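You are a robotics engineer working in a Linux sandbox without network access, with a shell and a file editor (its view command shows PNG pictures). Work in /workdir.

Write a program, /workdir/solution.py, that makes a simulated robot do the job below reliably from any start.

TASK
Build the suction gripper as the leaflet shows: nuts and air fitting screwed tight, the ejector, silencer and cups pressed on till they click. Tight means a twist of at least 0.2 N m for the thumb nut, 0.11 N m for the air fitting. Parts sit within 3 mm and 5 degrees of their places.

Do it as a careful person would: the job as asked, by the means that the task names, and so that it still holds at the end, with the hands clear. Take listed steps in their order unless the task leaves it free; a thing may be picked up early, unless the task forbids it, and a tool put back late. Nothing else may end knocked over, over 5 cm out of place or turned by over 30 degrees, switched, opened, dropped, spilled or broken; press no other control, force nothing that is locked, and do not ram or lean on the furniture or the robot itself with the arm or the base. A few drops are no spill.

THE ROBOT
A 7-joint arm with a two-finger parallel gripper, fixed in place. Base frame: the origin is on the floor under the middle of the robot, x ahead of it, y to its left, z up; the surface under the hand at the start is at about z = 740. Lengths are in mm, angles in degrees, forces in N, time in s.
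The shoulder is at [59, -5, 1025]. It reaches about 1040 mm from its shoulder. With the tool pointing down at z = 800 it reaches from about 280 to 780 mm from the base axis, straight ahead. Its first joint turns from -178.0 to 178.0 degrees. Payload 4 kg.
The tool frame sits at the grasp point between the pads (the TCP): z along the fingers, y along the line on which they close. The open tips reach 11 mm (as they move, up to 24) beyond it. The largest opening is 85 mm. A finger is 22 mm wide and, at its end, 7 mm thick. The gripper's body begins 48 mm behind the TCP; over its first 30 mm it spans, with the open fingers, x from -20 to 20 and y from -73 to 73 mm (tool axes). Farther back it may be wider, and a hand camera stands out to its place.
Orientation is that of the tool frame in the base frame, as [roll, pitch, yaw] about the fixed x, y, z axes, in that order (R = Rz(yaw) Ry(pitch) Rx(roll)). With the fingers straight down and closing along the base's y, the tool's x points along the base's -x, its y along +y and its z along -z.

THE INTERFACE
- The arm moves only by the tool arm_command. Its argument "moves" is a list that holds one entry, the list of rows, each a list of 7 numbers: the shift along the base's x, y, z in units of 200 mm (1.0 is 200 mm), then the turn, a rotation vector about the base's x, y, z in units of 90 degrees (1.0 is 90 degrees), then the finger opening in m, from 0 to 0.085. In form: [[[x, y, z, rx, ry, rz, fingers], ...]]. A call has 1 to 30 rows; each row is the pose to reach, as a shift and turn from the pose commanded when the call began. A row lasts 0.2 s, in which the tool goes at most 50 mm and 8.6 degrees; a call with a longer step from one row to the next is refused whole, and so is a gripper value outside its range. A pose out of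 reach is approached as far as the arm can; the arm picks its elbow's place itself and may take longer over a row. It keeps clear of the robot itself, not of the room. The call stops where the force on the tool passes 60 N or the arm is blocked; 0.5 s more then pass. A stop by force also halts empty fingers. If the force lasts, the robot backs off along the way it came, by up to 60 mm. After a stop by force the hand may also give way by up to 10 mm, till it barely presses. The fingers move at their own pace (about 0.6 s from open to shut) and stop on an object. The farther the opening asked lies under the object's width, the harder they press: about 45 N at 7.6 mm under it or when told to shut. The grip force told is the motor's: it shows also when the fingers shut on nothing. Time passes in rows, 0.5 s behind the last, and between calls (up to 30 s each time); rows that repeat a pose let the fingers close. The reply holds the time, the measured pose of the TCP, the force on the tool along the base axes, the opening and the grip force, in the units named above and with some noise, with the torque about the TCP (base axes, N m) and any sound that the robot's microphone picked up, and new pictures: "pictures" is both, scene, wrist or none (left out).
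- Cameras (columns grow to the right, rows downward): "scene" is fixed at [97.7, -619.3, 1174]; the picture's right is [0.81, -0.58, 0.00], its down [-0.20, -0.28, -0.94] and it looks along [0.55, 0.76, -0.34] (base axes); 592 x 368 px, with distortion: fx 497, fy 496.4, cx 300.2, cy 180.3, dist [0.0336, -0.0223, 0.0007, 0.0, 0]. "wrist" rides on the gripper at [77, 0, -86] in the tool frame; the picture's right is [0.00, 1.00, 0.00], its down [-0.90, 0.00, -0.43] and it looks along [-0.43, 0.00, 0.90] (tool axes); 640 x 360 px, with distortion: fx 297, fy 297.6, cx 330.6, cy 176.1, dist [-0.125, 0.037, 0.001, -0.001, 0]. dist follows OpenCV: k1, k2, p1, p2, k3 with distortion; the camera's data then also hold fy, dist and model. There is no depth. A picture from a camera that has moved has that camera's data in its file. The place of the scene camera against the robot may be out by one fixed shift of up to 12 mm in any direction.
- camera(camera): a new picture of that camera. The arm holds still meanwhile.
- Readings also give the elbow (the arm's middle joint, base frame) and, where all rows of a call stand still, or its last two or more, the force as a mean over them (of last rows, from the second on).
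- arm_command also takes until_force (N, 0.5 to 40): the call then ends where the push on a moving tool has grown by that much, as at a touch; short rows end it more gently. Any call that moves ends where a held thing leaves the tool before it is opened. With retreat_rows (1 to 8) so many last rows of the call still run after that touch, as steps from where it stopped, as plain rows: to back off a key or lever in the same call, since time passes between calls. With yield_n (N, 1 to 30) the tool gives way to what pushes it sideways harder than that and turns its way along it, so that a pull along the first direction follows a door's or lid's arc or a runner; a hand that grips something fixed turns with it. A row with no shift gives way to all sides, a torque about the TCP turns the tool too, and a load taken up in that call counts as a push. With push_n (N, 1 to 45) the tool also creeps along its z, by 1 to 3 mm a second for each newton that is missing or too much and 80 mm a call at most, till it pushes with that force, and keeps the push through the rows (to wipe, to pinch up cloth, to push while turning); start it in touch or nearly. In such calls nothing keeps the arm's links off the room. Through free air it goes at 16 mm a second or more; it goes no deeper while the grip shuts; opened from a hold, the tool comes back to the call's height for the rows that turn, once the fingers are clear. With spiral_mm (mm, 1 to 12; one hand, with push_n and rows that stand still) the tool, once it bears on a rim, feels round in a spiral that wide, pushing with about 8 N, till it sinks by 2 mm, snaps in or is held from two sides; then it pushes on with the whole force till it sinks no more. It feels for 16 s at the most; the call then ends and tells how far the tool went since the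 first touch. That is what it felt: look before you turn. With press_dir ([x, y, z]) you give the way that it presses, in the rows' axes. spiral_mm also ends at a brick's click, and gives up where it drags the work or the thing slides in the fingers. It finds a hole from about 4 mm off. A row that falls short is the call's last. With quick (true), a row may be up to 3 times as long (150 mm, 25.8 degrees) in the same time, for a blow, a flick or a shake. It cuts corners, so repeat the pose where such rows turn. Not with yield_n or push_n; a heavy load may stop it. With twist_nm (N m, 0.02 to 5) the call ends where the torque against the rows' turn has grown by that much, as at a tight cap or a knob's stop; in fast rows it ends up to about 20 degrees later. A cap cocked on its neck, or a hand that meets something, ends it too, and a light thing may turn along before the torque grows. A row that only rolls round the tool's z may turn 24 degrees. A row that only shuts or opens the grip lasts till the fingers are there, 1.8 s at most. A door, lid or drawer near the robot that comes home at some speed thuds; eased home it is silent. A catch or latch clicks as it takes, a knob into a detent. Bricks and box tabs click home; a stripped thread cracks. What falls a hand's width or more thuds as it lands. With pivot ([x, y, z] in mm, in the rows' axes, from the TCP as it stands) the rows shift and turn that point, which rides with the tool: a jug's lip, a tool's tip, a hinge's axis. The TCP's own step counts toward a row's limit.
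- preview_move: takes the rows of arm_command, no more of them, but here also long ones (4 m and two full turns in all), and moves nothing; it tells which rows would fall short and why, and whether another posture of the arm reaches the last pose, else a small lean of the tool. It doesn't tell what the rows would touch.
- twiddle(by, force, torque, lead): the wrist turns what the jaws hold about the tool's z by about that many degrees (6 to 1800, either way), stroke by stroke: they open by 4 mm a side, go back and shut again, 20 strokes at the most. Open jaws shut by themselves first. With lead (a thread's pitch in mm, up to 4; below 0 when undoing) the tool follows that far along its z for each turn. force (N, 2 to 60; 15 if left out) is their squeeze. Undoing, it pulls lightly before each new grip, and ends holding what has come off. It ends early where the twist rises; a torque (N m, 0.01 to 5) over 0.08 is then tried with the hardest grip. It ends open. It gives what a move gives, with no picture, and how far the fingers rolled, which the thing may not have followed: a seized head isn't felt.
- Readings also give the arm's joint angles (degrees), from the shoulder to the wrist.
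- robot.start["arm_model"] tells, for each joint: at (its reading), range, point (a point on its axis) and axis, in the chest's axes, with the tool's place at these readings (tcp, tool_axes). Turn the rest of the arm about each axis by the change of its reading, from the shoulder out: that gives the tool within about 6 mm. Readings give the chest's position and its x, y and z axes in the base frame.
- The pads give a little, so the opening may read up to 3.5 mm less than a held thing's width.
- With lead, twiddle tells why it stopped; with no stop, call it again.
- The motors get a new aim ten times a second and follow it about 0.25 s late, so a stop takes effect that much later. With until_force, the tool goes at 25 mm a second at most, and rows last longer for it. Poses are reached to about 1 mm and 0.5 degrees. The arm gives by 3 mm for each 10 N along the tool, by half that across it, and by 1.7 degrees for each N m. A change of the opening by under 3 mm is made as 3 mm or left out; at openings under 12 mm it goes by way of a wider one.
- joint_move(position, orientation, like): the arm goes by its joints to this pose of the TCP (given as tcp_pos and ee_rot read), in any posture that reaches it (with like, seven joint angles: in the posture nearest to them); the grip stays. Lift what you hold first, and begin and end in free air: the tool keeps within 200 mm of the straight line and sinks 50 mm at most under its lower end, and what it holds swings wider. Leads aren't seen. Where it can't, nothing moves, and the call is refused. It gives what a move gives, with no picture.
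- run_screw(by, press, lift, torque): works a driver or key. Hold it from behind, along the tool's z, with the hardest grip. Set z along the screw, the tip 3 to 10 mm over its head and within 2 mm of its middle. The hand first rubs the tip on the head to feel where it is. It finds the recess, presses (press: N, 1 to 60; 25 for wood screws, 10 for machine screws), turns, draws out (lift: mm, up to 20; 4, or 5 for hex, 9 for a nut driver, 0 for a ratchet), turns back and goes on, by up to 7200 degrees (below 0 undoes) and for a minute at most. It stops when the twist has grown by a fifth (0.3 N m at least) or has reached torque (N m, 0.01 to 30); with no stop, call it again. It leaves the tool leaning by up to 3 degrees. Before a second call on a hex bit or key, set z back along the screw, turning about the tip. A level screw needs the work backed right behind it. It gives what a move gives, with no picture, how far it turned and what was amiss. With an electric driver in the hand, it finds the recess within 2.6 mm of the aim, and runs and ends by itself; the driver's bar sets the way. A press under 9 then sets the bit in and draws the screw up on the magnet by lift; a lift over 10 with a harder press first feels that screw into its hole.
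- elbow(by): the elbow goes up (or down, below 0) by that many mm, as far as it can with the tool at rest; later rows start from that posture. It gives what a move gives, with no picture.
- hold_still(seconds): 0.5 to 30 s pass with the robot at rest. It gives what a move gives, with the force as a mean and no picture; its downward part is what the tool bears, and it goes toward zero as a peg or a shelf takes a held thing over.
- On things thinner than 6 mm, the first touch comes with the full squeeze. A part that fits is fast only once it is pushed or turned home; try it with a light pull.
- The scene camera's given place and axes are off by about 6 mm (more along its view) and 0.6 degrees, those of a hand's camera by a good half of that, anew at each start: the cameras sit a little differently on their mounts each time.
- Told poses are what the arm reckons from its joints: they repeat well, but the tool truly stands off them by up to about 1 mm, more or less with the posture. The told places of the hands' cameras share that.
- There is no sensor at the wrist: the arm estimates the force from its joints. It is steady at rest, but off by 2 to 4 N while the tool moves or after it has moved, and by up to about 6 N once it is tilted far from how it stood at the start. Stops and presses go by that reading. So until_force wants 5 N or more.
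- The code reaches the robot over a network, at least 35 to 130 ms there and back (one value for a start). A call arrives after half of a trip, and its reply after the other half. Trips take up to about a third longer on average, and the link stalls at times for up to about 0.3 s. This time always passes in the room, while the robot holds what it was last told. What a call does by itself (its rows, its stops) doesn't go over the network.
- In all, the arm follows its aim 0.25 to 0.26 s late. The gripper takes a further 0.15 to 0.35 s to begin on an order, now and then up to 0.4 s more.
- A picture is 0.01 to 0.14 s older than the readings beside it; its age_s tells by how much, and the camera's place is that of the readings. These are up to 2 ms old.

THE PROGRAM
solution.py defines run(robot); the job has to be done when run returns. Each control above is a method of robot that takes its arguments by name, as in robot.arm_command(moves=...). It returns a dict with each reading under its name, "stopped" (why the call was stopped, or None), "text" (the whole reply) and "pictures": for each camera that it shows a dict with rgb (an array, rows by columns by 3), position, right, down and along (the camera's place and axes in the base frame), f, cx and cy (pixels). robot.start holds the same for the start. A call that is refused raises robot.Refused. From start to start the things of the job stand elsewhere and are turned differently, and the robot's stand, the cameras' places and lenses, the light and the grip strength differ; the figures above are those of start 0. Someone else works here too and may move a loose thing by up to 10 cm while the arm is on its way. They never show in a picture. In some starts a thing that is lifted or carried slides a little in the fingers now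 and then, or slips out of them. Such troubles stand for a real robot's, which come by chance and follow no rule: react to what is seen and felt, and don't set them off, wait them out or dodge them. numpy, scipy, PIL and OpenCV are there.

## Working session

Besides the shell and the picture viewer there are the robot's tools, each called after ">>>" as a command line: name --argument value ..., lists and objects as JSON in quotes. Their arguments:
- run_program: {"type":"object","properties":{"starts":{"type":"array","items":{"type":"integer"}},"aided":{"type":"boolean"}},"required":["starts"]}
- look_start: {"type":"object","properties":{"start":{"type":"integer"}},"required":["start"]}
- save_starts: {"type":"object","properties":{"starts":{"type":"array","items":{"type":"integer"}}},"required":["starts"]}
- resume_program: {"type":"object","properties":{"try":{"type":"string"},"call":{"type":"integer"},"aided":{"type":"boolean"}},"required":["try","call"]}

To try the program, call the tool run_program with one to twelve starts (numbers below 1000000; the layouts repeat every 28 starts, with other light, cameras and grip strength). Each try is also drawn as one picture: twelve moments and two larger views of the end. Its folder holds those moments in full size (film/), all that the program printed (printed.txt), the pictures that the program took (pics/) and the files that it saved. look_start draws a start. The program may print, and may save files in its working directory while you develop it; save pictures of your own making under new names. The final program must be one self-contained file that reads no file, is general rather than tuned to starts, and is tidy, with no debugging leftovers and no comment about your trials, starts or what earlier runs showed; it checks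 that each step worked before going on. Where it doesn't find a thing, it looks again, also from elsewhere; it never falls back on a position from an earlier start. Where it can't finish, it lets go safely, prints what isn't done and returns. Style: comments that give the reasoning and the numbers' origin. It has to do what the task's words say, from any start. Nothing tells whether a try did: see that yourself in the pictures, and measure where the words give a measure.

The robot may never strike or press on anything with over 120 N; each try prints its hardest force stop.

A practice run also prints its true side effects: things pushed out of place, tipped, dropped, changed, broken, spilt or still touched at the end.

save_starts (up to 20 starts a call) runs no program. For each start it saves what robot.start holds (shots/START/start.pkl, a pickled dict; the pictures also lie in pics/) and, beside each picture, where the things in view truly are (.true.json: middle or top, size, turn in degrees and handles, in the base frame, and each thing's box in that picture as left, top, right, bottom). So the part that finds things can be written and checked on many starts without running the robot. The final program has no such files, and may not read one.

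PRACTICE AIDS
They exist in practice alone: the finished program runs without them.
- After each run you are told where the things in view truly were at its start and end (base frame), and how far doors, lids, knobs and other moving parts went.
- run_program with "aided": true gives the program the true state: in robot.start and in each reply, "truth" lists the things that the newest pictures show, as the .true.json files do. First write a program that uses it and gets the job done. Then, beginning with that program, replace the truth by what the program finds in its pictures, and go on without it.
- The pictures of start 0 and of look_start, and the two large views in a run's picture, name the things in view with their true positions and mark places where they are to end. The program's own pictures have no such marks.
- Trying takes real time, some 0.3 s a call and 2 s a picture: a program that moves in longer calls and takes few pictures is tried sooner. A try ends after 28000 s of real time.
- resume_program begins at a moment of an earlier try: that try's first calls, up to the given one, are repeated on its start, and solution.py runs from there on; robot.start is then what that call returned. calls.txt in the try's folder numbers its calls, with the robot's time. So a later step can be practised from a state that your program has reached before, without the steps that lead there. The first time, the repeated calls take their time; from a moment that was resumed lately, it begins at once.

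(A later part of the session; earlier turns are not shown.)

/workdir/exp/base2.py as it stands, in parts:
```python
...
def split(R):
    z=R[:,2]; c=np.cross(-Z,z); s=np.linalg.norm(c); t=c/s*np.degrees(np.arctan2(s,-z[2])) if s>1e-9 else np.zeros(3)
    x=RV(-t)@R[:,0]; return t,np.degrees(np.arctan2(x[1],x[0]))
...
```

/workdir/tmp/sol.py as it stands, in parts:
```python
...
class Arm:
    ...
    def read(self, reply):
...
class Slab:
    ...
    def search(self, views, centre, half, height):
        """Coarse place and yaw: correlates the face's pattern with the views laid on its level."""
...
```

```bash
cd /workdir && cat src/60_bench.py src/70_eyes.py
```

```text
# ---------------------------------------------------------------- the leaflet

class Seat:
    """Where a part goes on the manifold. `mouth` and `home` are the heights of the part's lower end
    over the manifold's top where it meets its seat and where it ends. `entry` is the range of depths
    under the mouth at which it stops in a light touch once it has found the seat; on the rim it stops
    higher. A thread is its pitch and the torque at which the task calls it tight. A part that does not
    bottom in that range is let go there, and drops home."""

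    def __init__(self, kind, place, mouth, home, entry, thread=None, clicks=False, bottoms=True):
        self.kind, self.place, self.mouth, self.home = kind, place, mouth, home
        self.entry, self.thread, self.clicks, self.bottoms = entry, thread, clicks, bottoms

    def part(self, manifold):
        return Part(self.kind, manifold.at(self.place, self.home + self.kind.length / 2), UP)


# The leaflet's order; the plate goes on before the nuts.
SEATS = [*(Seat(FILTER, place, 0, -24, (3.6, 5), bottoms=False) for place in BORES),
         *(Seat(STEM, place, 0, -9.5, (7, 12)) for place in BORES),
         *(Seat(NUT, place, 19, 10, (0.6, 4), thread=(1.25, 0.2)) for place in STUDS),
         Seat(FITTING, AIR_PORT, 0, -5, (0.6, 5), thread=(1.0, 0.11)),
         Seat(EJECTOR, VAC_PORT, 0, -22, (5.5, 20), clicks=True),
         Seat(SILENCER, VAC_PORT, 33, 24, (5.5, 11), clicks=True),
         *(Seat(CUP, place, 48, 39, (5.5, 12), clicks=True) for place in BORES)]


# ---------------------------------------------------------------- what is on the bench

def lying_flat(doubt):
    """The doubt about a slab that can only slide and turn on its base."""
    return doubt, doubt, 0.01, 0.01, 0.01, doubt


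def under_plate(plate):
    """The manifold's frame from that of the plate on it."""
    return Frame(plate.to_base(-np.array(PLATE_HOME)), plate.axes)


class Bench:
    """All that the pictures have told about the things on the bench."""

    def __init__(self):
        self.board, self.manifold, self.plate = new_board(), new_manifold(), new_plate()
        self.loose, self.fitted = [], []
        self.mounted, self.clamped = [], False      # the seats that are filled; whether the plate is on
        self.clutter = None

    @property
    def level(self):
        return self.board.frame.origin[2] - 10

    def plate_home(self):
        return Frame(self.manifold.frame.to_base(PLATE_HOME), self.manifold.frame.axes)

    def follow_manifold(self):
        """The manifold is loose, and what is fitted to it goes along."""
        self.fitted = [seat.part(self.manifold) for seat in self.mounted]
        if self.clamped:
            self.plate.frame = self.plate_home()

    def find_manifold(self, views, covers=(), least=0.55):
        """Follows small shifts of the manifold. Returns whether it was seen: a true fit has some
        70 % of the contour on edges, a false one 30 %."""
        manifold, before = self.manifold, self.manifold.frame
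        covers = [*covers, *(part.surface(4) for part in self.fitted)]
        share, doubt, reaches = 0, 3, (5, 2.5, 1.2)
        if self.clamped:     # the plate hides much of the manifold, so it leads; it has 0.5 mm of play
            share = self.plate.fit(views, lying_flat(doubt), reaches, covers)
            manifold.frame, doubt, reaches = under_plate(self.plate.frame), 0.5, (1.5, 1.2)
        share = max(share, manifold.fit(views, lying_flat(doubt), reaches, covers + self.plate.bodies()))
        if share < least:
            manifold.frame = before
        self.follow_manifold()
        return share >= least

    def search_manifold(self, views):
        """Finds the manifold after a larger move; under the plate, by that."""
        manifold, before = self.manifold, self.manifold.frame
        if self.clamped:
            self.plate.locate(views, before.origin, (260, 260), before.origin[2:] + 10, lying_flat(7))
            manifold.best_fit(map(under_plate, self.plate.frame.both_ways()), views, lying_flat(1), self.plate.bodies())
        else:
            manifold.locate(views, before.origin, (260, 260), before.origin[2:], lying_flat(7))
        self.follow_manifold()
        if self.find_manifold(views):
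            return True
        manifold.frame = before
        self.follow_manifold()
        return False

    def over_manifold(self, point):
        return (np.abs(self.manifold.frame.to_local(point)[:2]) < self.manifold.half).all()

    def map_clutter(self, views):
        """Whatever is neither board nor bare bench in every view is some larger thing: the bin,
        the cloth, the leaflet. Its height is a guess that rises inwards like the leaflet's slope."""
        grid = level_grid((0, 0), (420, 540), 3, -10)
        places = self.board.frame.to_base(grid)
        bare = np.any([view.at(cv2.blur(view.colour("bench"), (3, 3)), places) > 0.55 for view in views], 0)
        bare = cv2.morphologyEx(bare.astype(np.uint8), cv2.MORPH_OPEN, disc(1))
        _, patches, sizes, _ = cv2.connectedComponentsWithStats(bare)
        bare = (patches > 0) & (sizes[patches, cv2.CC_STAT_AREA] > 300)  # not the green in drawings
        front = grid[:, 0, 0][np.argmax(bare.sum(1) > 100)]              # the bench ends here
        taken = ~bare & (grid[..., 0] > front + 6) & (np.abs(grid[..., :2]) > self.board.half + 6).any(-1)
        taken = cv2.morphologyEx(taken.astype(np.uint8), cv2.MORPH_OPEN, disc(6))   # drops the small parts
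        inside = 3 * cv2.distanceTransform(taken, cv2.DIST_L2, 3)
        self.clutter = np.where(taken, np.minimum(70 + 1.2 * inside, 190), 0).astype(np.float32)

    def clutter_at(self, points):
        """How high the larger things may stand over the bench at these places."""
        cells = self.board.frame.to_local(points)[..., 1::-1] / 3 + np.array(self.clutter.shape[::-1]) // 2
        return sample(self.clutter, cells, cv2.INTER_NEAREST)

    def find_parts(self, views, centre, radius, sure=0):
        """Updates the loose parts within a circle, and returns all that the views show there. Only
        within `sure` mm of its centre are they good enough to tell that a part has gone."""
        def off(point):
            return norm((point - centre)[:2])

        found = []
        for kind in KINDS:
            tried, fits = [], []
            for spot in colour_spots(kind, views, self.level + 2, self.level + 100):
                if (off(spot) > radius + 30 or any(norm(spot - other) < kind.spot + 4 for other in tried)
                        or self.clutter_at(spot) > 95 or any(part.distance(spot) < 3 for part in self.fitted + found)):
                    continue
                tried.append(spot)
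                near = [view for view in views if view.sees(spot)]
                near.sort(key=lambda view: norm(view.eye.origin - spot))
                fits.append(Fitter(kind, near[:4], self.ground(spot)).from_spot(spot))
            for part in sorted(fits, key=lambda part: -part.score):
                overlaps = any(min(other.distance(part.centre), part.distance(other.centre)) < 3
                               for other in self.fitted + found)
                # What seems to lie well inside a larger thing is the cloth or a drawing on the leaflet.
                if part.plausible and not overlaps and self.clutter_at(part.centre) < 85:
                    found.append(part)
        found = [part for part in found if off(part.centre) < radius]
        known = [part for part in self.loose if off(part.centre) >= sure
                 and all(norm(part.centre - other.centre) > 12 for other in found)]
        for part in known:                   # one that was missed is doubtful, but still an obstacle
            part.score *= 0.5 if off(part.centre) < radius else 1
        # The kit has no spares, so any more than the open seats take are illusions or have gone. But
        # as the new find may be the illusion, it does not push a well-seen part off the map.
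        ranked = sorted(found + known, key=lambda part: -part.score - 0.15 * (part in found))
        self.loose = []
        for kind in filter(self.lacking, KINDS):
            for rank, part in enumerate(part for part in ranked if part.kind is kind):
                if rank < self.lacking(kind) or (part in known and part.score > 0.24):
                    self.loose.append(part)
        return found

    def lacking(self, kind):
        """How many parts of a kind are still to be fitted."""
        return sum(seat.kind is kind and seat not in self.mounted for seat in SEATS)

    def ground(self, place):
        """What a loose part may rest on near a place."""
        return Relief(self, place, (80, 80), 1, self.fitted)


class Relief:
    """A height map of a piece of the bench."""

    def __init__(self, bench, centre, half, cell, parts, slabs=None, clutter=False):
        grid = level_grid(centre[:2], half, cell, bench.level)
        self.corner, self.cell, self.grid = grid[0, 0, :2], cell, grid
        self.heights = (bench.level + (bench.clutter_at(grid) if clutter else 0 * grid[..., 2])).astype(np.float32)
        for slab in (bench.board, bench.manifold, bench.plate) if slabs is None else slabs:
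            up = slab.frame.axes[:, 2]
            for box in slab.boxes:
                top = grid + UP * ((box[5] - (grid - slab.frame.origin) @ up) / up[2])[..., None]
                local = slab.frame.to_local(top)[..., :2]
                covered = ((local > box[[0, 2]]) & (local < box[[1, 3]])).all(-1)
                self.heights[covered] = np.maximum(self.heights, top[..., 2])[covered]
        for part in parts:
            points = part.surface(1.0)
            points = points[(np.abs(points[:, :2] - centre[:2]) < half).all(1)]
            layer = np.zeros_like(self.heights)
            np.maximum.at(layer, self.cells(points), points[:, 2])
            if len(points):
                layer = cv2.morphologyEx(layer, cv2.MORPH_CLOSE, disc(part.kind.radius // cell + 1))   # fills its top
                self.heights = np.maximum(self.heights, layer)
        self.widened = {}

    def cells(self, points):
        return tuple(np.clip(((points[..., k] - self.corner[k]) / self.cell + 0.5).astype(np.int32), 0, size - 1)
                     for k, size in enumerate(self.heights.shape))

    def with_margin(self, margin):
        """The map with everything widened by a margin, or narrowed by one below 0."""
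        if margin not in self.widened:
            change = cv2.dilate if margin > 0 else cv2.erode
            self.widened[margin] = change(self.heights, disc(abs(margin) / self.cell))
        return self.widened[margin]

    def rise(self, points, margin):
        """How far each set of points has to go up to be above the map."""
        return np.max(self.with_margin(margin)[self.cells(points)] - points[..., 2], -1)


# ---------------------------------------------------------------- moving about and looking

BENCH_LEVEL = 740.0                          # as the task gives it; a touch then tells it exactly
MOUNT_DOUBT = (3, 3, 3, 0.6, 0.6, 0.6)       # mm and degrees
PLATE_DOUBT = (10, 10, 10, 20, 20, 5)        # it may lean on something


class Rover:
    """The arm on the bench: it moves clear of what is known and takes the pictures that tell more."""

    def __init__(self, robot):
        self.arm, self.bench = Arm(robot), Bench()
        self.camera = Camera(robot.start["pictures"]["wrist"], self.arm.tool)
        self.load = np.zeros((0, 3))         # points of what the hand holds, in tool axes

    def surroundings(self):
        bench = self.bench
        return Relief(bench, bench.board.frame.origin, (420, 540), 3, bench.loose + bench.fitted, clutter=True)

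    def lacking_height(self, relief, points):
        """How far sets of points have to go up to pass 15 mm over all that is known, and 6 mm over
        any loose part that may stand on the board where none is known."""
        tallest = STEM.length if self.bench.lacking(STEM) else FITTING.length
        return np.maximum(relief.rise(points, 12) + 15, self.bench.level + 10 + tallest + 6 - points[..., 2].min(-1))

    def go_home(self):
        """High over the bench, in the arm's plain posture."""
        arm = self.arm
        pos = np.array([[*arm.pos[:2], max(arm.pos[2], 1000)]])
        arm.line(arm.within_reach(pos, arm.rot[None])[0])
        with suppress(Mishap):
            arm.unwind(arm.shoulder + [430, 50, 40], hand_down(0.0, 12))

    def go(self, pos, rot, **options):
        """Travels to a pose; if the arm's posture does not allow that, by way of its plain one."""
        arm = self.arm
        if abs(arm.joints[2]) > 40:          # the elbow has swung aside to spare the last joint
            arm.call("elbow", by=300)
        if not self.travel(pos, rot, **options) and arm.fell_short:
            self.go_home()
            self.travel(pos, rot, **options)
        if arm.stopped:
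            raise Mishap(arm.stopped)

    def travel(self, pos, rot, **options):
        """To a pose by a way that is clear of everything, but no higher: what slips out of the
        fingers should not fall far."""
        arm = self.arm
        places, turns = arm.route(pos, rot)
        if self.bench.clutter is not None:
            # The fingers may open or close on the way, and closing tips reach up to 13 mm farther.
            points = np.vstack([hand_points(arm.width, 1.5), hand_points(arm.opening or arm.width, 1.5), self.load])
            rise = self.lacking_height(self.surroundings(), places[:, None] + points @ turns.transpose(0, 2, 1))
            heights = places[:, 2] + np.maximum(rise, 0)
            heights = np.minimum(np.maximum.accumulate(heights), np.maximum.accumulate(heights[::-1])[::-1])
            if rise.max() > 0:               # rows cut corners, so it rises a step early and sinks a step late
                places[:, 2] = np.max([heights, np.r_[heights[1:], 0], np.r_[0, heights[:-1]]], 0)
        places = arm.within_reach(places, turns)
        return arm.along([(places[:1], turns[:1]), (places, turns), ([pos], [rot])], **options)

    def view(self):
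        """The picture that came with the last move, or a new one."""
        arm = self.arm
        if not arm.reply.get("pictures"):
            arm.shift(0, rest=0, picture=True)
        return View(self.camera, arm.reply["pictures"]["wrist"]["rgb"], arm.tool, max(arm.width, 1))

    def look(self, target, offset, lean=12, yaw=None):
        """Takes a picture that has the target at `offset` in the camera's axes, or farther off
        where things are in the hand's way. The hand leans as the arm's reach needs it."""
        arm, mount = self.arm, self.camera.mount
        yaw = bearing(target - arm.shoulder) if yaw is None else yaw
        relief = self.surroundings() if self.bench.clutter is not None else None
        for change in sorted(range(-30, 50, 4), key=abs):
            rot = hand_down(yaw, lean + change)
            for farther in np.arange(1, 2.5, 0.1):
                pos = target - rot @ mount.to_base(farther * np.array(offset))
                if relief is None or self.lacking_height(relief, pos + hand_points(85, 1.5) @ rot.T) < 0:
                    break
            if 0.38 < arm.posture(pos, rot)[0] < 0.96:
                break
        arm.opening = 85.0
        with suppress(Mishap):               # a picture from where it stopped serves too
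            self.go(pos, rot, rest=2, picture=True)
        return self.view()

    def look_round(self, place, distance):
        """Three views of a place from different sides."""
        ways = np.array([(-0.4, -0.25, 1), (0, 0.4, 1.1), (0.4, -0.25, 1)])
        return [self.look(place, way * distance) for way in ways]

    def survey(self, spread=1.0, twist=0.0):
        """Twelve overlapping views of the board and the bench round it."""
        board = self.bench.board
        return [self.look(board.at((spread * x, spread * y * way)), (0, -30, 270), lean, board.frame.yaw + twist)
                for x, lean, way in ((-150, 8, 1), (0, 18, -1), (160, 30, 1)) for y in (-280, -95, 95, 280)]

    def take_stock(self):
        """Calibrates the camera on the manifold and maps the bench."""
        arm, bench = self.arm, self.bench
        self.go_home()
        # The search begins in the middle of the arm's reach; two far views span most of the bench.
        ahead = np.array([arm.shoulder[0] + 510, arm.shoulder[1] + 75, BENCH_LEVEL])
        for aside in ([0, 0, 0], [90, -110, 0], [-60, 130, 0], [90, 130, 0]):
            far = [self.look(ahead + aside + [0, side, 0], (0, -90, 430), yaw=0) for side in (-110, 110)]
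            close = self.calibrate(far, ahead)
            if close:
                break
        else:
            raise Unfinished("the manifold was not found")
        self.balance(close)
        for view in far + close:
            view.refresh()
        bench.board.search(far, ahead, (480, 640), bench.manifold.frame.origin[2] - 38)
        bench.board.frame = min(bench.board.frame.both_ways(), key=lambda frame: abs(frame.yaw))
        bench.board.fit(far, (10, 10, 0.1, 0.05, 0.05, 3), (12, 6, 3))
        self.touch_manifold()
        views = self.survey()
        bench.manifold.fit(far + close + views, (3, 3, 0.01, 0.05, 0.05, 1), (3, 2, 1.2), mount_doubt=MOUNT_DOUBT)
        bench.board.frame.origin[2] = bench.manifold.frame.origin[2] - 38
        if bench.board.fit(views, (5, 5, 0.01, 0.01, 0.01, 2), (5, 3, 2)) < 0.4:
            bench.board.locate(views, ahead, (480, 640), bench.board.frame.origin[2:], (10, 10, 0.01, 0.01, 0.01, 3))
            bench.board.frame = min(bench.board.frame.both_ways(), key=lambda frame: abs(frame.yaw))
        bench.plate.locate(views, bench.board.frame.origin, (300, 440), [bench.level + 24], PLATE_DOUBT)
        bench.map_clutter(views + far)
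        bench.find_parts(views, bench.board.frame.origin, 600)

    def calibrate(self, far, ahead):
        """Finds the manifold in two far views, and corrects the camera's mount from three close ones
        between which the hand only turns about its own axis. Returns those, or None if it failed."""
        arm, manifold, camera = self.arm, self.bench.manifold, self.camera
        top = BENCH_LEVEL + 48               # the board is 10 mm thick, the manifold 38
        camera.mount = camera.told_mount
        for view in far:
            view.refresh()
        manifold.search(far, ahead, (360, 460), top)
        rough = manifold.frame.origin
        if max(manifold.locate([view], rough, (150, 150), [top], (10, 10, 10, 1, 1, 5)) for view in far) < 0.4:
            return None
        frames, close = [], []
        for yaw in bearing(rough - arm.shoulder) + np.array([-100, 0, 100]):
            rot = hand_down(yaw)
            self.go(arm.within_reach(rough[None] + 100 * UP, rot[None])[0], rot, rest=3, picture=True)
            close.append(self.view())
            manifold.locate(close[-1:], rough, (150, 150), [top], (10, 10, 10, 1, 1, 5))
            frames.append(manifold.frame)
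        # Each view puts the manifold off its true place by the mount's error, turned with the hand.
        rows = np.vstack([np.hstack([np.eye(3), -view.tool.axes]) for view in close] + [[0, 0, 1, 0, 0, 0]])
        solution = np.linalg.lstsq(rows, np.hstack([frame.origin for frame in frames] + [top]), rcond=None)[0]
        manifold.frame = Frame(solution[:3], frames[1].axes)
        camera.mount = Frame(camera.mount.origin + solution[3:], camera.mount.axes)
        for view in far + close:
            view.refresh()
        share = manifold.fit(far + close, (3, 3, 1, 1, 1, 1), (3, 2, 1.2), mount_doubt=MOUNT_DOUBT)
        return close if share > 0.6 else None

    def balance(self, views):
        """Takes the board round the manifold, the commonest thing there, as neutral grey."""
        grid = level_grid((0, 0), (135, 80), 3, -38)
        ring = self.bench.manifold.frame.to_base(grid[(np.abs(grid[..., :2]) > (105, 72)).any(-1)])
        colours = np.vstack([sample(view.rgb, view.project(ring))[view.sees(ring)] for view in views]) + 8.0
        colours = colours[colours.mean(1) > np.percentile(colours.mean(1), 40)]
        self.camera.neutral = np.median(colours / colours.mean(1, keepdims=True), 0).astype(np.float32)

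    def touch_manifold(self):
        """Pictures leave heights least sure; a touch with the shut tips ties them to the arm's."""
        arm, manifold = self.arm, self.bench.manifold
        arm.opening = 0.0
        top = manifold.at(PLATE_PLACE, tip_reach(0))
        arm.line(top + 12 * UP, rest=3)
        if arm.line(top - 10 * UP, step=1.2, rest=0, until_force=6) or arm.fell_short:
            raise Mishap("the manifold's top was not felt")
        manifold.frame = Frame([*manifold.frame.origin[:2], arm.pos[2] - tip_reach(0)], yawed(manifold.frame.yaw))
        arm.shift(90 * UP)
```

```bash
cd /workdir && cat src/50_part.py
```

```text
# ---------------------------------------------------------------- the small parts

# How a contour shows in a picture.
BY_COLOUR, BY_CONTRAST, DARK_INSIDE = 0, 1, 2


class Kind:
    """A turned part. Heights count from the end that goes down.

    spot        radius of the patch of colour that gives it away
    profile     its outline as (height, radius)
    grips       heights of the finger tips when it is taken for fitting, best first
    coloured    the range of heights that has the colour, the rest being steel
    holes       (height, radius) of dark holes in its ends
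    either_end  whether it may go in both ways round
    may_drop    how far it may fall upright without toppling
    give        how far under its widest radius a pad still bears on it
    squash      how much narrower it gets in the full grip
    """

    def __init__(self, name, colour, spot, profile, grips, coloured=(-1, 99), holes=(), either_end=False,
                 may_drop=0.0, give=0.5, squash=0.0):
        self.name, self.colour, self.spot, self.either_end = name, colour, spot, either_end
        self.grips, self.may_drop, self.give, self.squash = grips, may_drop, give, squash
        heights, self.radii = np.array(profile, float).T
        self.length, self.radius = heights[-1], self.radii.max()
        self.heights = heights + 1e-3 * np.arange(len(heights))
        self.coloured, self.holes = coloured, holes
        self.mark = (max(coloured[0], 0) + min(coloured[1], self.length)) / 2
        self.contours = None

    def radius_at(self, height):
        return np.interp(height, self.heights, self.radii, left=0, right=0)

    def first_hit(self, points, eye):
        """For rays from the eye through the points: whether they meet the part, how far beyond
        the points, and whether that spot is coloured."""
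        beyond = np.arange(-self.length - self.radius, self.length + self.radius, 0.5)
        path = points[:, None] + unit(points - eye)[:, None] * beyond[:, None]
        inside = np.hypot(path[..., 0], path[..., 1]) < self.radius_at(path[..., 2])
        first, hit = inside.argmax(1), inside.any(1)
        height = path[np.arange(len(points)), first, 2]
        coloured = hit & (height > self.coloured[0]) & (height < self.coloured[1])
        return hit, np.where(hit, beyond[first], np.inf), coloured

    def contour(self, slant):
        """72 points of the contours seen from 190 mm at `slant` degrees off the axis (towards +y):
        place, outward normal, how the contour shows, and the length that each point stands for."""
        eye = np.array([0, 190 * np.sin(np.radians(slant)), 190 * np.cos(np.radians(slant)) + self.length / 2])
        points, tangents, holes = [], [], []
        for index, (height, radius) in enumerate([*zip(self.heights, self.radii), *self.holes]):
            for way in heading(np.linspace(0, 360, int(4.2 * radius), endpoint=False)):
                points.append(radius * way + height * UP)
                tangents.append(np.cross(way, UP))
                holes.append(index >= len(self.heights))
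        for side in (-1, 1):
            for height in np.arange(0.75, self.length, 1.5):
                points.append([side * self.radius_at(height), 0, height])
                tangents.append([side * (self.radius_at(height + 0.2) - self.radius_at(height - 0.2)), 0, 0.4])
                holes.append(False)
        points, holes = np.array(points), np.array(holes)
        normals = np.cross(unit(tangents), unit(points - eye))
        lengths = 1.5 * norm(normals)
        normals = unit(normals)
        normals[holes] *= np.sign(np.sum(normals * points * [1, 1, 0], -1))[holes, None]
        # Rays just inside and outside each point tell whether it shows, and how.
        hit_in, depth_in, colour_in = self.first_hit(points - 0.4 * normals, eye)
        hit_out, depth_out, colour_out = self.first_hit(points + 0.4 * normals, eye)
        normals[~holes & np.where(colour_in != colour_out, colour_out, hit_out & ~hit_in)] *= -1
        outer = (hit_in != hit_out) | (colour_in != colour_out)
        in_front = np.minimum(depth_in, depth_out) > -1.5
        corner = in_front & hit_in & hit_out & (np.abs(points[:, 1]) > 0.01) & (np.minimum(depth_in, depth_out) < 1.5)
        shows = np.where(holes, DARK_INSIDE, np.where(colour_in != colour_out, BY_COLOUR, BY_CONTRAST))
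        lengths *= np.where(holes, 2.0 * corner, np.where(outer, 1.0, 0.4 * corner))
        picks = np.searchsorted(np.cumsum(lengths), (np.arange(72) + 0.5) / 72 * lengths.sum())
        return points[picks] - self.length / 2 * UP, normals[picks], shows[picks], lengths.sum() / 72

    def evidence(self, view, centres, axes, width):
        """How well a view bears out each of many poses, probing `width` mm to both sides of the
        contours: the sum over the contour's length, and the length that was in sight."""
        if self.contours is None:
            self.contours = [np.array(c, np.float32) for c in zip(*map(self.contour, range(0, 181, 10)))]
        centres, axes = view.eye.to_local(centres), axes @ view.eye.axes
        across = unit(np.cross(axes, centres) + 1e-6)
        frames = np.stack([across, np.cross(axes, across), axes], 1).astype(np.float32)
        points, normals, shows, length = (c[np.round(angle(axes, -centres) / 10).astype(int)] for c in self.contours)
        points, normals = points @ frames + centres[:, None].astype(np.float32), width * normals @ frames
        maps = view.maps(self.colour)
        inner, outer = (sample(maps, view.camera.pixels(points + side * normals)) for side in (-1, 1))
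        colour, shade, bench = np.moveaxis(inner - outer, -1, 0)[:3]
        contrast = np.hypot(shade, bench)
        value = np.select([shows == BY_COLOUR, shows == DARK_INSIDE], [colour, np.tanh(-shade / 2)],
                          np.tanh(contrast) - 0.3 * inner[..., 2])
        seen = inner[..., 3] * outer[..., 3]
        # A stretch without an edge counts against the pose, or the longest contour would always win.
        return length * np.sum(seen * (value - 0.2), 1), length * seen.sum(1)


# The filter measures 16 by 14 mm, but its colour ends 0.4 mm inside that outline. As it is nearly as
# wide as long, that matters for telling whether it stands or lies.
FILTER = Kind("filter", "bronze", 5.5, [(0, 7.6), (13.6, 7.6)], grips=(6, 8), either_end=True, may_drop=6)
STEM = Kind("stem", "gold", 3, [(0, 8.5), (9, 8.5), (9, 11.8), (12, 11.8), (12, 6.2), (47, 6.2), (49, 4), (58, 4)],
            grips=(24, 32), coloured=(49, 99))
NUT = Kind("thumb nut", "gold", 9, [(0, 7.5), (4.5, 7.5), (4.5, 13.8), (14, 13.8)], grips=(5.5, 7),
           holes=[(0, 4.6), (14, 4.1)], may_drop=6)
FITTING = Kind("air fitting", "red", 4, [(0, 6), (7, 6), (7, 10.7), (28, 10.7), (28, 9), (32, 9)], grips=(20,),
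               coloured=(28.2, 99))
EJECTOR = Kind("ejector", "green", 11, [(0, 9), (22, 9), (22, 10.8), (47, 10.8), (47, 6), (55, 6)], grips=(34,))
SILENCER = Kind("silencer", "white", 9, [(0, 11.5), (27, 11.5), (30, 9)], grips=(12, 17), holes=[(0, 6.5)], may_drop=1)
CUP = Kind("cup", "blue", 11, [(0, 8.8), (9, 8.8), (11.5, 13.3), (14.5, 13.3), (16.7, 10), (19, 14.4), (22, 14.4),
                               (24, 10.5), (30, 16)], grips=(12, 17), give=3.0, squash=14.0)
KINDS = [CUP, EJECTOR, NUT, FILTER, FITTING, STEM, SILENCER]


class Part:
    """A part's middle and its axis, which points to the end that is to go up."""

    def __init__(self, kind, centre, axis, score=0.0):
        self.kind, self.centre, self.axis, self.score = kind, np.array(centre, float), unit(axis), score

    @property
    def stands(self):
        return self.axis[2] > 0.99999

    @property
    def plausible(self):
        """True parts score 0.25 to 0.6; a lying stem less, as its steel hardly stands out."""
        return self.score > (0.08 if self.kind is STEM and not self.stands else 0.2)

    def to_base(self, frame):
        return Part(self.kind, frame.to_base(self.centre), frame.axes @ self.axis, self.score)

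    def to_local(self, frame):
        return Part(self.kind, frame.to_local(self.centre), self.axis @ frame.axes, self.score)

    def at(self, height):
        return self.centre + np.multiply.outer(height - self.kind.length / 2, self.axis)

    def distance(self, points):
        """How far points lie outside the part."""
        along = np.clip((points - self.centre) @ self.axis, -self.kind.length / 2, self.kind.length / 2)
        off = points - self.centre - np.multiply.outer(along, self.axis)
        beyond = off @ self.axis
        across = np.sqrt(np.maximum(np.sum(off ** 2, -1) - beyond ** 2, 0))
        radius = self.kind.radius_at(np.clip(along + self.kind.length / 2, 0.01, self.kind.length - 0.01))
        return np.hypot(beyond, np.maximum(across - radius, 0))

    def showing(self, view):
        """How much of the part's colour a view has where its top would be; NaN if out of sight."""
        height = min(self.kind.coloured[1], self.kind.length) - 2
        values = view.at(view.maps(self.kind.colour)[..., 0],
                         self.at(height) + 0.65 * self.kind.radius_at(height) * heading(np.arange(0, 360, 30)))
        return mean_of_seen(values) if np.isfinite(values).sum() > 3 else np.nan

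    def surface(self, spacing=2.0):
        heights = np.union1d(np.arange(0, self.kind.length, spacing), self.kind.heights)
        first, second = basis(self.axis)
        ring = heading(np.arange(0, 360, 5 * spacing)) @ np.array([first, second, self.axis])
        return (self.at(heights)[:, None] + self.kind.radius_at(heights)[:, None, None] * ring).reshape(-1, 3)


class Fitter:
    """Fits one kind of part, which has to rest on the `ground` (a Relief), to some views."""

    # Stages of the search: (probe width, scatter) in mm.
    COARSE = [(4, 3), (3.5, 2.5), (3, 2), (2.5, 1.5), (2, 1.5), (2, 1), (1.5, 1), (1.5, 0.8), (1, 0.7)]
    FINE = [(1.2, 0.8), (1, 0.6), (1, 0.5), (0.8, 0.4), (0.8, 0.4), (0.8, 0.3), (0.8, 0.25), (0.8, 0.2)]

    def __init__(self, kind, views, ground):
        self.kind, self.views, self.ground = kind, views, ground

    def rims(self, centres, axes):
        """Points on the part's rims, among them the lowest of each."""
        level = unit(np.cross(axes, UP + 1e-6))
        ring = heading(np.arange(0, 360, 45)) @ np.stack([level, np.cross(axes, level), axes], 1)
        middles = centres[:, None] + (self.kind.heights - self.kind.length / 2)[:, None] * axes[:, None]
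        return (middles[:, :, None] + self.kind.radii[:, None, None] * ring[:, None]).reshape(len(centres), -1, 3)

    def misfit(self, centres, axes):
        """How far poses sink into the ground or float over it; its steps are known to 2 or 3 mm.
        Both halves of a part need a support, but the second may be a thing that is not mapped."""
        rims = self.rims(centres, axes)
        gaps = np.maximum(rims[..., 2] - self.ground.with_margin(3)[self.ground.cells(rims)], 0)
        ahead = np.sum((rims - centres[:, None]) * (axes * [1, 1, 0] + [1e-6, 0, 0])[:, None], -1) > 0
        first, second = np.sort([np.where(half, gaps, 99).min(1) for half in (ahead, ~ahead)], 0)
        return np.maximum(self.ground.rise(rims, -2), 0) + first + np.minimum(second, 8) / 3

    def scores(self, centres, axes, width):
        total, length = np.sum([self.kind.evidence(view, centres, axes, width) for view in self.views], 0)
        return total - 0.03 * length * np.minimum(self.misfit(centres, axes), 10)

    def climb(self, centres, axes, stages, shifts=np.eye(3), swings=np.eye(3)):
        """Improves several poses side by side. At each stage it scatters trial poses round each one,
        along the given directions of shift and swing, and moves it to the mean of the best."""
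        chance = np.random.default_rng(0)
        lever = np.hypot(self.kind.length / 2.5, self.kind.radius / 2)
        for width, scatter in stages:
            steps = chance.normal(0, scatter, (2, 20, 3))
            steps = np.hstack([steps, -steps])
            trial_centres = centres[:, None] + steps[0] @ shifts
            trial_axes = unit(axes[:, None] + steps[1] @ swings / lever)
            value = self.scores(trial_centres.reshape(-1, 3), trial_axes.reshape(-1, 3), width)
            best = np.argsort(-value.reshape(len(centres), -1))[:, :6, None]
            centres = np.take_along_axis(trial_centres, best, 1).mean(1)
            axes = unit(np.take_along_axis(trial_axes, best, 1).mean(1))
        return centres, axes

    def best(self, centres, axes):
        """The best of some poses as a Part. Its score is the evidence per length of contour."""
        value = self.scores(centres, axes, 1.0)
        centre, axis = centres[value.argmax()], axes[value.argmax()]
        length = sum(self.kind.evidence(view, centre[None], axis[None], 1.0)[1][0] for view in self.views)
        if self.kind.either_end and axis[2] < 0:
            axis = -axis
        return Part(self.kind, centre, axis, value.max() / (length + 20))

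    def from_spot(self, spot):
        """Fits a part, lying any way, whose coloured stretch was seen near `spot`."""
        kind, index = self.kind, np.arange(400)
        rise = 1 - index / 399 * (1 if kind.either_end else 2)
        axes = heading(137.508 * index) * np.sqrt(1 - rise ** 2)[:, None] + rise[:, None] * UP   # an even spiral
        centres = spot - (kind.mark - kind.length / 2) * axes
        sight = sum(unit(view.eye.origin - spot) for view in self.views)
        for _ in range(2):     # a spot is least sure along the line of sight
            centres = centres + self.ground.rise(self.rims(centres, axes), 0)[:, None] * sight / sight[2]
        value = self.scores(centres, axes, 3.0)
        seeds = []
        for _ in range(7):
            seeds.append(value.argmax())
            value[angle(axes, axes[seeds[-1]]) < 25] = -np.inf
        part = self.best(*self.climb(centres[seeds], axes[seeds], self.COARSE))
        # Ends that look alike are told apart only in the fine fit, so it tries both ways round.
        part = self.best(*self.climb(np.array([part.centre] * 2), np.array([part.axis, -part.axis]), self.FINE))
        # A small tilt cannot last: the lowest thing to lean on tips a nut by 15 degrees.
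        on_end, tilt = self.on_end(part.at(kind.mark)), angle(np.abs(part.axis), UP)
        if (norm(on_end.at(kind.mark) - part.at(kind.mark)) < kind.radius + 4
                and on_end.score > np.interp(tilt, [10, 13, 45], [0.6, 0.85, 1]) * part.score):
            return on_end
        return part

    def on_end(self, place):
        """Fits a part that stands near a place, upright or upside down."""
        foot = self.ground.with_margin(2)[self.ground.cells(place)]
        centres = np.array([[*place[:2], foot + self.kind.length / 2]] * 2)
        stages = self.COARSE[1::2] + self.FINE + self.FINE[-2:]
        return self.best(*self.climb(centres, np.array([UP, -UP]), stages, np.diag([1, 1, 0]), np.zeros((3, 3))))


def colour_spots(kind, views, lowest, highest):
    """Places in space where the views agree on a spot of a kind's colour and size, best first."""
    images, lines = [], []
    for view in views:
        size = kind.spot * view.camera.focal[0] / (view.eye.origin[2] - lowest - 20)
        colour = view.maps(kind.colour)[..., 0] * view.free
        image = blurred(colour, size) - blurred(colour, 2 * size)
        images.append(image)
        rows, columns = np.nonzero((image > 0.07) & (image == cv2.dilate(image, np.ones((9, 9), np.uint8))))
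        if len(rows):
            rays = view.camera.rays(np.column_stack([columns, rows])) @ view.eye.axes.T
            rays = rays[rays[:, 2] < -0.4]
            lengths = (np.arange(lowest, highest, 1.5) - view.eye.origin[2]) / rays[:, 2:]
            lines.append(view.eye.origin + rays[:, None] * lengths[..., None])
    if not lines:
        return []
    lines = np.vstack(lines)
    values = np.array([view.at(np.minimum(image, 0.3), lines) for view, image in zip(views, images)])
    second = np.sort(np.nan_to_num(values), 0)[-2]            # it takes two views to fix a place
    agreement = mean_of_seen(values) + second
    rows, best = np.arange(len(lines)), agreement.argmax(1)
    return [lines[row, best[row]] for row in np.argsort(-agreement[rows, best]) if second[row, best[row]] > 0.06]


def blurred(image, size):
    """Nearly a Gaussian blur, at a cost that does not grow with its size."""
    width = 2 * int(size) + 1
    for _ in range(3):
        image = cv2.blur(image, (width, width))
    return image
```

```bash
cd /workdir && python3 - <<'E'
import glob,re,collections
want={'cup':4,'filter':4,'stem':4,'thumb nut':2,'air fitting':1,'ejector':1,'silencer':1}
for d in sorted(glob.glob('runs/02[2-5]_start*')):
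    try: t=open(d+'/log.txt').read()
    except: continue
    m=re.search(r'^found \d+s (.*?)\| gone',t,re.M)
    if not m: continue
    c=collections.Counter(re.findall(r'<([a-z ]+) \[',m.group(1)))
    st=int(d.split('start')[1])
    print(d[5:],st%28,{k:c[k]-want[k] for k in want if c[k]!=want[k]})
E
```

```text
022_start140 0 {}
022_start141 1 {}
022_start142 2 {}
022_start143 3 {}
022_start144 4 {}
022_start146 6 {}
022_start147 7 {}
022_start148 8 {'stem': -1}
022_start150 10 {}
022_start153 13 {}
022_start154 14 {}
022_start157 17 {}
024_start168 0 {}
024_start169 1 {}
024_start171 3 {}
024_start174 6 {}
024_start175 7 {}
024_start181 13 {}
024_start184 16 {}
024_start186 18 {}
024_start190 22 {}
024_start192 24 {}
024_start194 26 {}
024_start203 7 {}
025_start196 0 {}
025_start197 1 {}
025_start199 3 {}
025_start206 10 {}
025_start207 11 {'thumb nut': -1, 'silencer': -1}
025_start208 12 {'stem': -1}
025_start209 13 {}
025_start211 15 {}
025_start213 17 {}
025_start218 22 {}
025_start220 24 {}
025_start223 27 {}
```

```bash
cd /workdir && python3 tmp/pv.py 3 1 - 025_start207:15 16 17 18 12 13; cat src/30_view.py; cat tmp/lib.py; cat tmp/rl.py
```

```text
# ---------------------------------------------------------------- pictures

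class Camera:
    """The hand camera: its lens, its mount (a Frame in tool axes, which the calibration corrects)
    and the colour that it gives to the grey board."""

    def __init__(self, picture, tool):
        self.focal = np.array([picture["f"], picture.get("fy", picture["f"])], np.float32)
        self.middle = np.array([picture["cx"], picture["cy"]], np.float32)
        self.dist = [float(k) for k in picture.get("dist", np.zeros(5))]
        axes = Rotation.from_matrix(np.column_stack([picture["right"], picture["down"], picture["along"]]))
        self.mount = self.told_mount = tool.to_local_frame(Frame(picture["position"], axes.as_matrix()))
        self.neutral = np.ones(3, np.float32)

    def pixels(self, local):
        depth = np.maximum(local[..., 2], 1.0)
        x, y = local[..., 0] / depth, local[..., 1] / depth
        k1, k2, p1, p2, k3 = self.dist
        r2 = np.minimum(x * x + y * y, 3.0)     # the polynomial is only good inside the picture
        gain = 1 + r2 * (k1 + r2 * (k2 + r2 * k3))
        return np.stack([x * gain + 2 * p1 * x * y + p2 * (r2 + 2 * x * x),
                         y * gain + 2 * p2 * x * y + p1 * (r2 + 2 * y * y)], -1) * self.focal + self.middle

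    def rays(self, pixels):
        matrix = np.array([[self.focal[0], 0, self.middle[0]], [0, self.focal[1], self.middle[1]], [0, 0, 1]])
        flat = cv2.undistortPoints(np.asarray(pixels, float).reshape(-1, 1, 2), matrix, np.array(self.dist))[:, 0]
        return unit(np.column_stack([flat, np.ones(len(flat))]))


class View:
    """A picture of the hand camera. Its pose is the tool's pose times the mount: the told place
    of the camera is up to 10 mm out."""

    def __init__(self, camera, rgb, tool, opening):
        self.camera, self.rgb, self.tool, self.opening = camera, np.ascontiguousarray(rgb), tool, opening
        self.grey = self.rgb.astype(np.float32).mean(-1)
        self.refresh()

    def refresh(self):
        """Takes up a new calibration."""
        self.eye = self.tool.to_base_frame(self.camera.mount)
        self.known_maps = {}
        self.free = np.ones(self.grey.shape, np.uint8)
        fingers = [self.tool.to_base(box_corners(box)) for box in hand_boxes(self.opening)[:12]]
        self.free = cv2.erode(self.without(fingers), np.ones((7, 7), np.uint8))

    def project(self, points):
        return self.camera.pixels(self.eye.to_local(points))

    def without(self, covers):
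        """The mask of the pixels that neither the fingers nor these convex bodies cover."""
        mask = self.free.copy()
        for corners in covers:
            cv2.fillConvexPoly(mask, cv2.convexHull(np.round(self.project(corners)).astype(np.int32)), 0)
        return mask

    def sees(self, points):
        """Whether points lie in the picture and off the fingers."""
        return sample(self.free, self.project(points), cv2.INTER_NEAREST) > 0

    def at(self, image, points):
        """An image's values where points show; NaN for those out of sight."""
        return np.where(self.sees(points), sample(image, self.project(points)), np.nan)

    def colour(self, name):
        """How surely each pixel has a colour, from 0 to 1. With the grey board as neutral, warmth
        is log(red / blue) and green is the log of green over the other two. The cups have a warmth
        of -1.2; the bench a green of 0.17, the ejector 0.55. The warm things differ in green over
        warmth: brass 0.3, bronze 0.16, orange cloth 0, the fitting's red ring -0.28."""
        smooth = cv2.GaussianBlur(self.rgb.astype(np.float32), (0, 0), 0.6)
        r, g, b = cv2.split(np.log((smooth + 8) / self.camera.neutral))
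        warmth, green = r - b, g - (r + b) / 2
        if name == "blue":
            return ramp(-warmth, 0.15, 0.95)
        if name == "green":
            return ramp(green, 0.2, 0.45) * ramp(warmth, 0.3, 0.1)
        if name == "bench":
            return ramp(green, 0.04, 0.13) * ramp(green, 0.42, 0.32) * ramp(np.abs(warmth), 0.45, 0.3)
        if name == "white":                  # told from the grey board only by being brighter than it
            around = cv2.medianBlur(cv2.resize(self.grey, None, fx=0.25, fy=0.25).astype(np.uint8), 31)
            bright = (self.grey + 8) / (cv2.resize(around, self.grey.shape[::-1]).astype(np.float32) + 8)
            return ramp(bright, 1.0, 1.45) * ramp(np.hypot(warmth - 0.1, 3 * green), 0.5, 0.25)
        warm = ramp(warmth, 0.2, 0.95)
        weight = warm * warm * warm
        hue = cv2.blur(green * weight, (5, 5)) / (cv2.blur(warmth * weight, (5, 5)) + 1e-3)
        return warm * {"gold": ramp(hue, 0.19, 0.25),
                       "bronze": ramp(hue, 0.05, 0.11) * ramp(hue, 0.28, 0.22),
                       "red": ramp(hue, -0.08, -0.17)}[name]

    def maps(self, name):
        """What the contours of a part are matched with: its colour, the brightness in steps of
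        30 %, the bench's colour, and the mask of the pixels in sight."""
        if name not in self.known_maps:
            shade = np.log(cv2.GaussianBlur(self.grey, (0, 0), 0.6) + 15) / 0.3
            self.known_maps = {name: cv2.merge([self.colour(name), shade, self.colour("bench"),
                                                self.free.astype(np.float32)])}
        return self.known_maps[name]


def ramp(values, zero, one):
    return np.clip((values - zero) / (one - zero), 0, 1)


def sample(image, pixels, mode=cv2.INTER_LINEAR):
    """An image's values at pixels of any shape; 0 outside."""
    flat = np.asarray(pixels, np.float32).reshape(-1, 2)
    padded = np.concatenate([flat, np.zeros((-len(flat) % 1024 + 1024, 2), np.float32)])
    values = cv2.remap(image, padded.reshape(-1, 1024, 2), None, mode)
    return values.reshape(len(padded), -1)[:len(flat)].reshape(pixels.shape[:-1] + image.shape[2:])


def mean_of_seen(values):
    """The mean along the first axis without the NaNs; 0 where there is nothing else."""
    return np.nansum(values, 0) / np.maximum(np.sum(~np.isnan(values), 0), 1)


def level_grid(centre, half, cell, height):
    """Points of a level grid; the first index runs along x, the second along y."""
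    x, y = (np.arange(-(h // cell), h // cell + 1) * cell + c for c, h in zip(centre, half))
    return np.stack([*np.meshgrid(x, y, indexing="ij"), np.full((len(x), len(y)), float(height))], -1)


def disc(radius):
    return (norm(level_grid((0, 0), (radius, radius), 1, 0)) <= radius + 0.3).astype(np.uint8)
import sys,glob,pickle,os,time
os.system("rm -f /workdir/tmp/a.png")
src=''.join(open(f).read() for f in sorted(glob.glob('/workdir/src/*.py')))
open('/workdir/tmp/sol.py','w').write(src)
from sol import *
np.set_printoptions(suppress=True,precision=2,linewidth=200,legacy='1.25')
def tool_of(o): return Frame(o['tcp_pos'],Rotation.from_euler('xyz',o['ee_rot'],degrees=True).as_matrix())
def load_log(path):
    log=pickle.load(open(glob.glob(f'/workdir/runs/{path}/log.pkl')[0],'rb'))
    st=log[0][1]; cam=Camera(st['pictures']['wrist'],tool_of(st)); V=[]; truth={}
    for tag,o in log:
        if 'wrist' in o.get('pictures',{}):
            v=View(cam,o['pictures']['wrist']['rgb'],tool_of(o),max(1,o['grip_width'])); v.tag=tag; v.truth=o.get('truth') or []; V.append(v)
            for th in v.truth:
                k=[k for k in truth if k[0]==th['name'] and norm(np.array(k[1])-th['centre'])<8]
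                if k: del truth[k[0]]
                truth[(th['name'],tuple(th['centre']))]=th
    return log,V,cam,list(truth.values())
def show(ims,cols,sc=1,out='/workdir/tmp/a.png'):
    ims=[cv2.resize(np.ascontiguousarray(i),None,fx=sc,fy=sc,interpolation=cv2.INTER_AREA if sc<1 else cv2.INTER_CUBIC) for i in ims]
    h=max(i.shape[0] for i in ims); w=max(i.shape[1] for i in ims)
    ims=[cv2.copyMakeBorder(i,0,h-i.shape[0],0,w-i.shape[1],0) for i in ims]
    while len(ims)%cols: ims.append(ims[0]*0)
    cv2.imwrite(out,np.vstack([np.hstack(ims[i:i+cols]) for i in range(0,len(ims),cols)])[:,:,::-1])
KN={'bronze filter':'FILTER','cup stem':'STEM','thumb nut':'NUT','air fitting':'FITTING','ejector cartridge':'EJECTOR','silencer':'SILENCER','suction cup':'CUP'}
def kind_of(t): return globals().get(KN.get(t['name'],''))
def crop(v,part,size=200,half=40,txt='',maps=False,dots=True):
    c=part.centre; p=v.project(c); s=size/2/(297/v.eye.to_local(c)[2]*half)
    A=np.array([[s,0,size/2-p[0]*s],[0,s,size/2-p[1]*s]])
    im=cv2.warpAffine(v.rgb if not maps else np.dstack([(v.maps(part.kind.colour)[...,0]*255).astype('u1')]*3),A,(size,size),flags=cv2.INTER_CUBIC)
    k=part.kind; k.evidence(v,c[None],part.axis[None],1)
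    cam=v.eye; cl=cam.to_local(c); a=part.axis@cam.axes; ac=unit(np.cross(a,cl)); F=np.stack([ac,np.cross(a,ac),a]); i=int(round(angle(a,-cl)/10))
    for q,sh in zip(v.camera.pixels(k.contours[0][i]@F+cl),k.contours[2][i]):
        if dots: cv2.circle(im,tuple(np.round((A@[*q,1])*4).astype(int)),4,[(255,0,255),(255,0,0),(0,255,255)][int(sh)],-1,cv2.LINE_AA,2)
    cv2.putText(im,txt,(2,12),0,0.42,(255,255,0)); return im
def ortho(V,g):
    best=np.full(g.shape[:2],-9.); im=np.zeros(g.shape[:2]+(3,),'u1')
    for v in V:
        px=v.project(g); w=np.where(v.sees(g),-norm(v.eye.origin-g)/1000,-9); m=w>best; im[m]=sample(v.rgb,px)[m]; best=np.maximum(best,w)
    return np.ascontiguousarray(im[::-1,::-1])
class FakeRobot:
    """Kinematics-free stand-in: replays pictures in order."""
    class Refused(Exception): pass
    def __init__(s,log): s.start=log[0][1]; s.pics=[o for t,o in log[1:] if o.get('pictures')]; s.last=s.start
    def arm_command(s,moves,pictures='none',**k):
        rows=np.array(moves[0]); d=np.diff(np.vstack([np.zeros(7),rows]),axis=0); R=Rotation.from_rotvec(np.vstack([np.zeros(3),rows[:,3:6]*90]),degrees=True)
        assert norm(d[:,:3]).max()*200<=50 and np.degrees((R[1:]*R[:-1].inv()).magnitude()).max()<=8.6 and len(rows)<=30
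        if pictures!='none': s.last=s.pics.pop(0)
        else:
            t=tool_of(s.last); s.last=dict(s.last,tcp_pos=t.origin+rows[-1,:3]*200,ee_rot=Rotation.from_matrix(R[-1].as_matrix()@t.axes).as_euler('xyz',degrees=True))
        return s.last
from lib import *
from pv import files
import json
_d=open('/workdir/exp/dev.py').read(); exec(_d[_d.index('def dump_state'):_d.index('def run(')])
class Run:
    """A logged try: r.view(call), r.truth(call), r.state(k)."""
    def __init__(s,name,state=None):
        s.dir=glob.glob(f'/workdir/runs/{name}')[0]; s.F=files(name); s.log={l[0]:l for l in pickle.load(open(s.dir+'/log.pkl','rb'))}
        ks=sorted(int(f.split('_')[-1][:-4]) for f in glob.glob(s.dir+'/state_*.pkl')); s.ks=ks; s.state(state or ks[0])
    def state(s,k):
        st=pickle.load(open(f'{s.dir}/state_{k}.pkl','rb'))[1]
        s.camera=Camera.__new__(Camera); s.camera.focal,s.camera.middle,s.camera.dist=st['lens']; s.bench=Bench(); load_state(s,st)
        s.arm=Arm.__new__(Arm); s.arm.shoulder,s.arm.upper_arm,s.arm.forearm,s.arm.hand=st['geo']; s.arm.pos=np.array([500,0,900.]); s.arm.rot=hand_down(0.)
    def view(s,n):
        o=s.log[n][3]; return View(s.camera,cv2.imread(s.F[n])[:,:,::-1],tool_of(o),max(1,o['grip_width']))
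    def truth(s,n,name=''): return [t for t in s.log[n][3].get('truth',[]) if name in t['name']]
```

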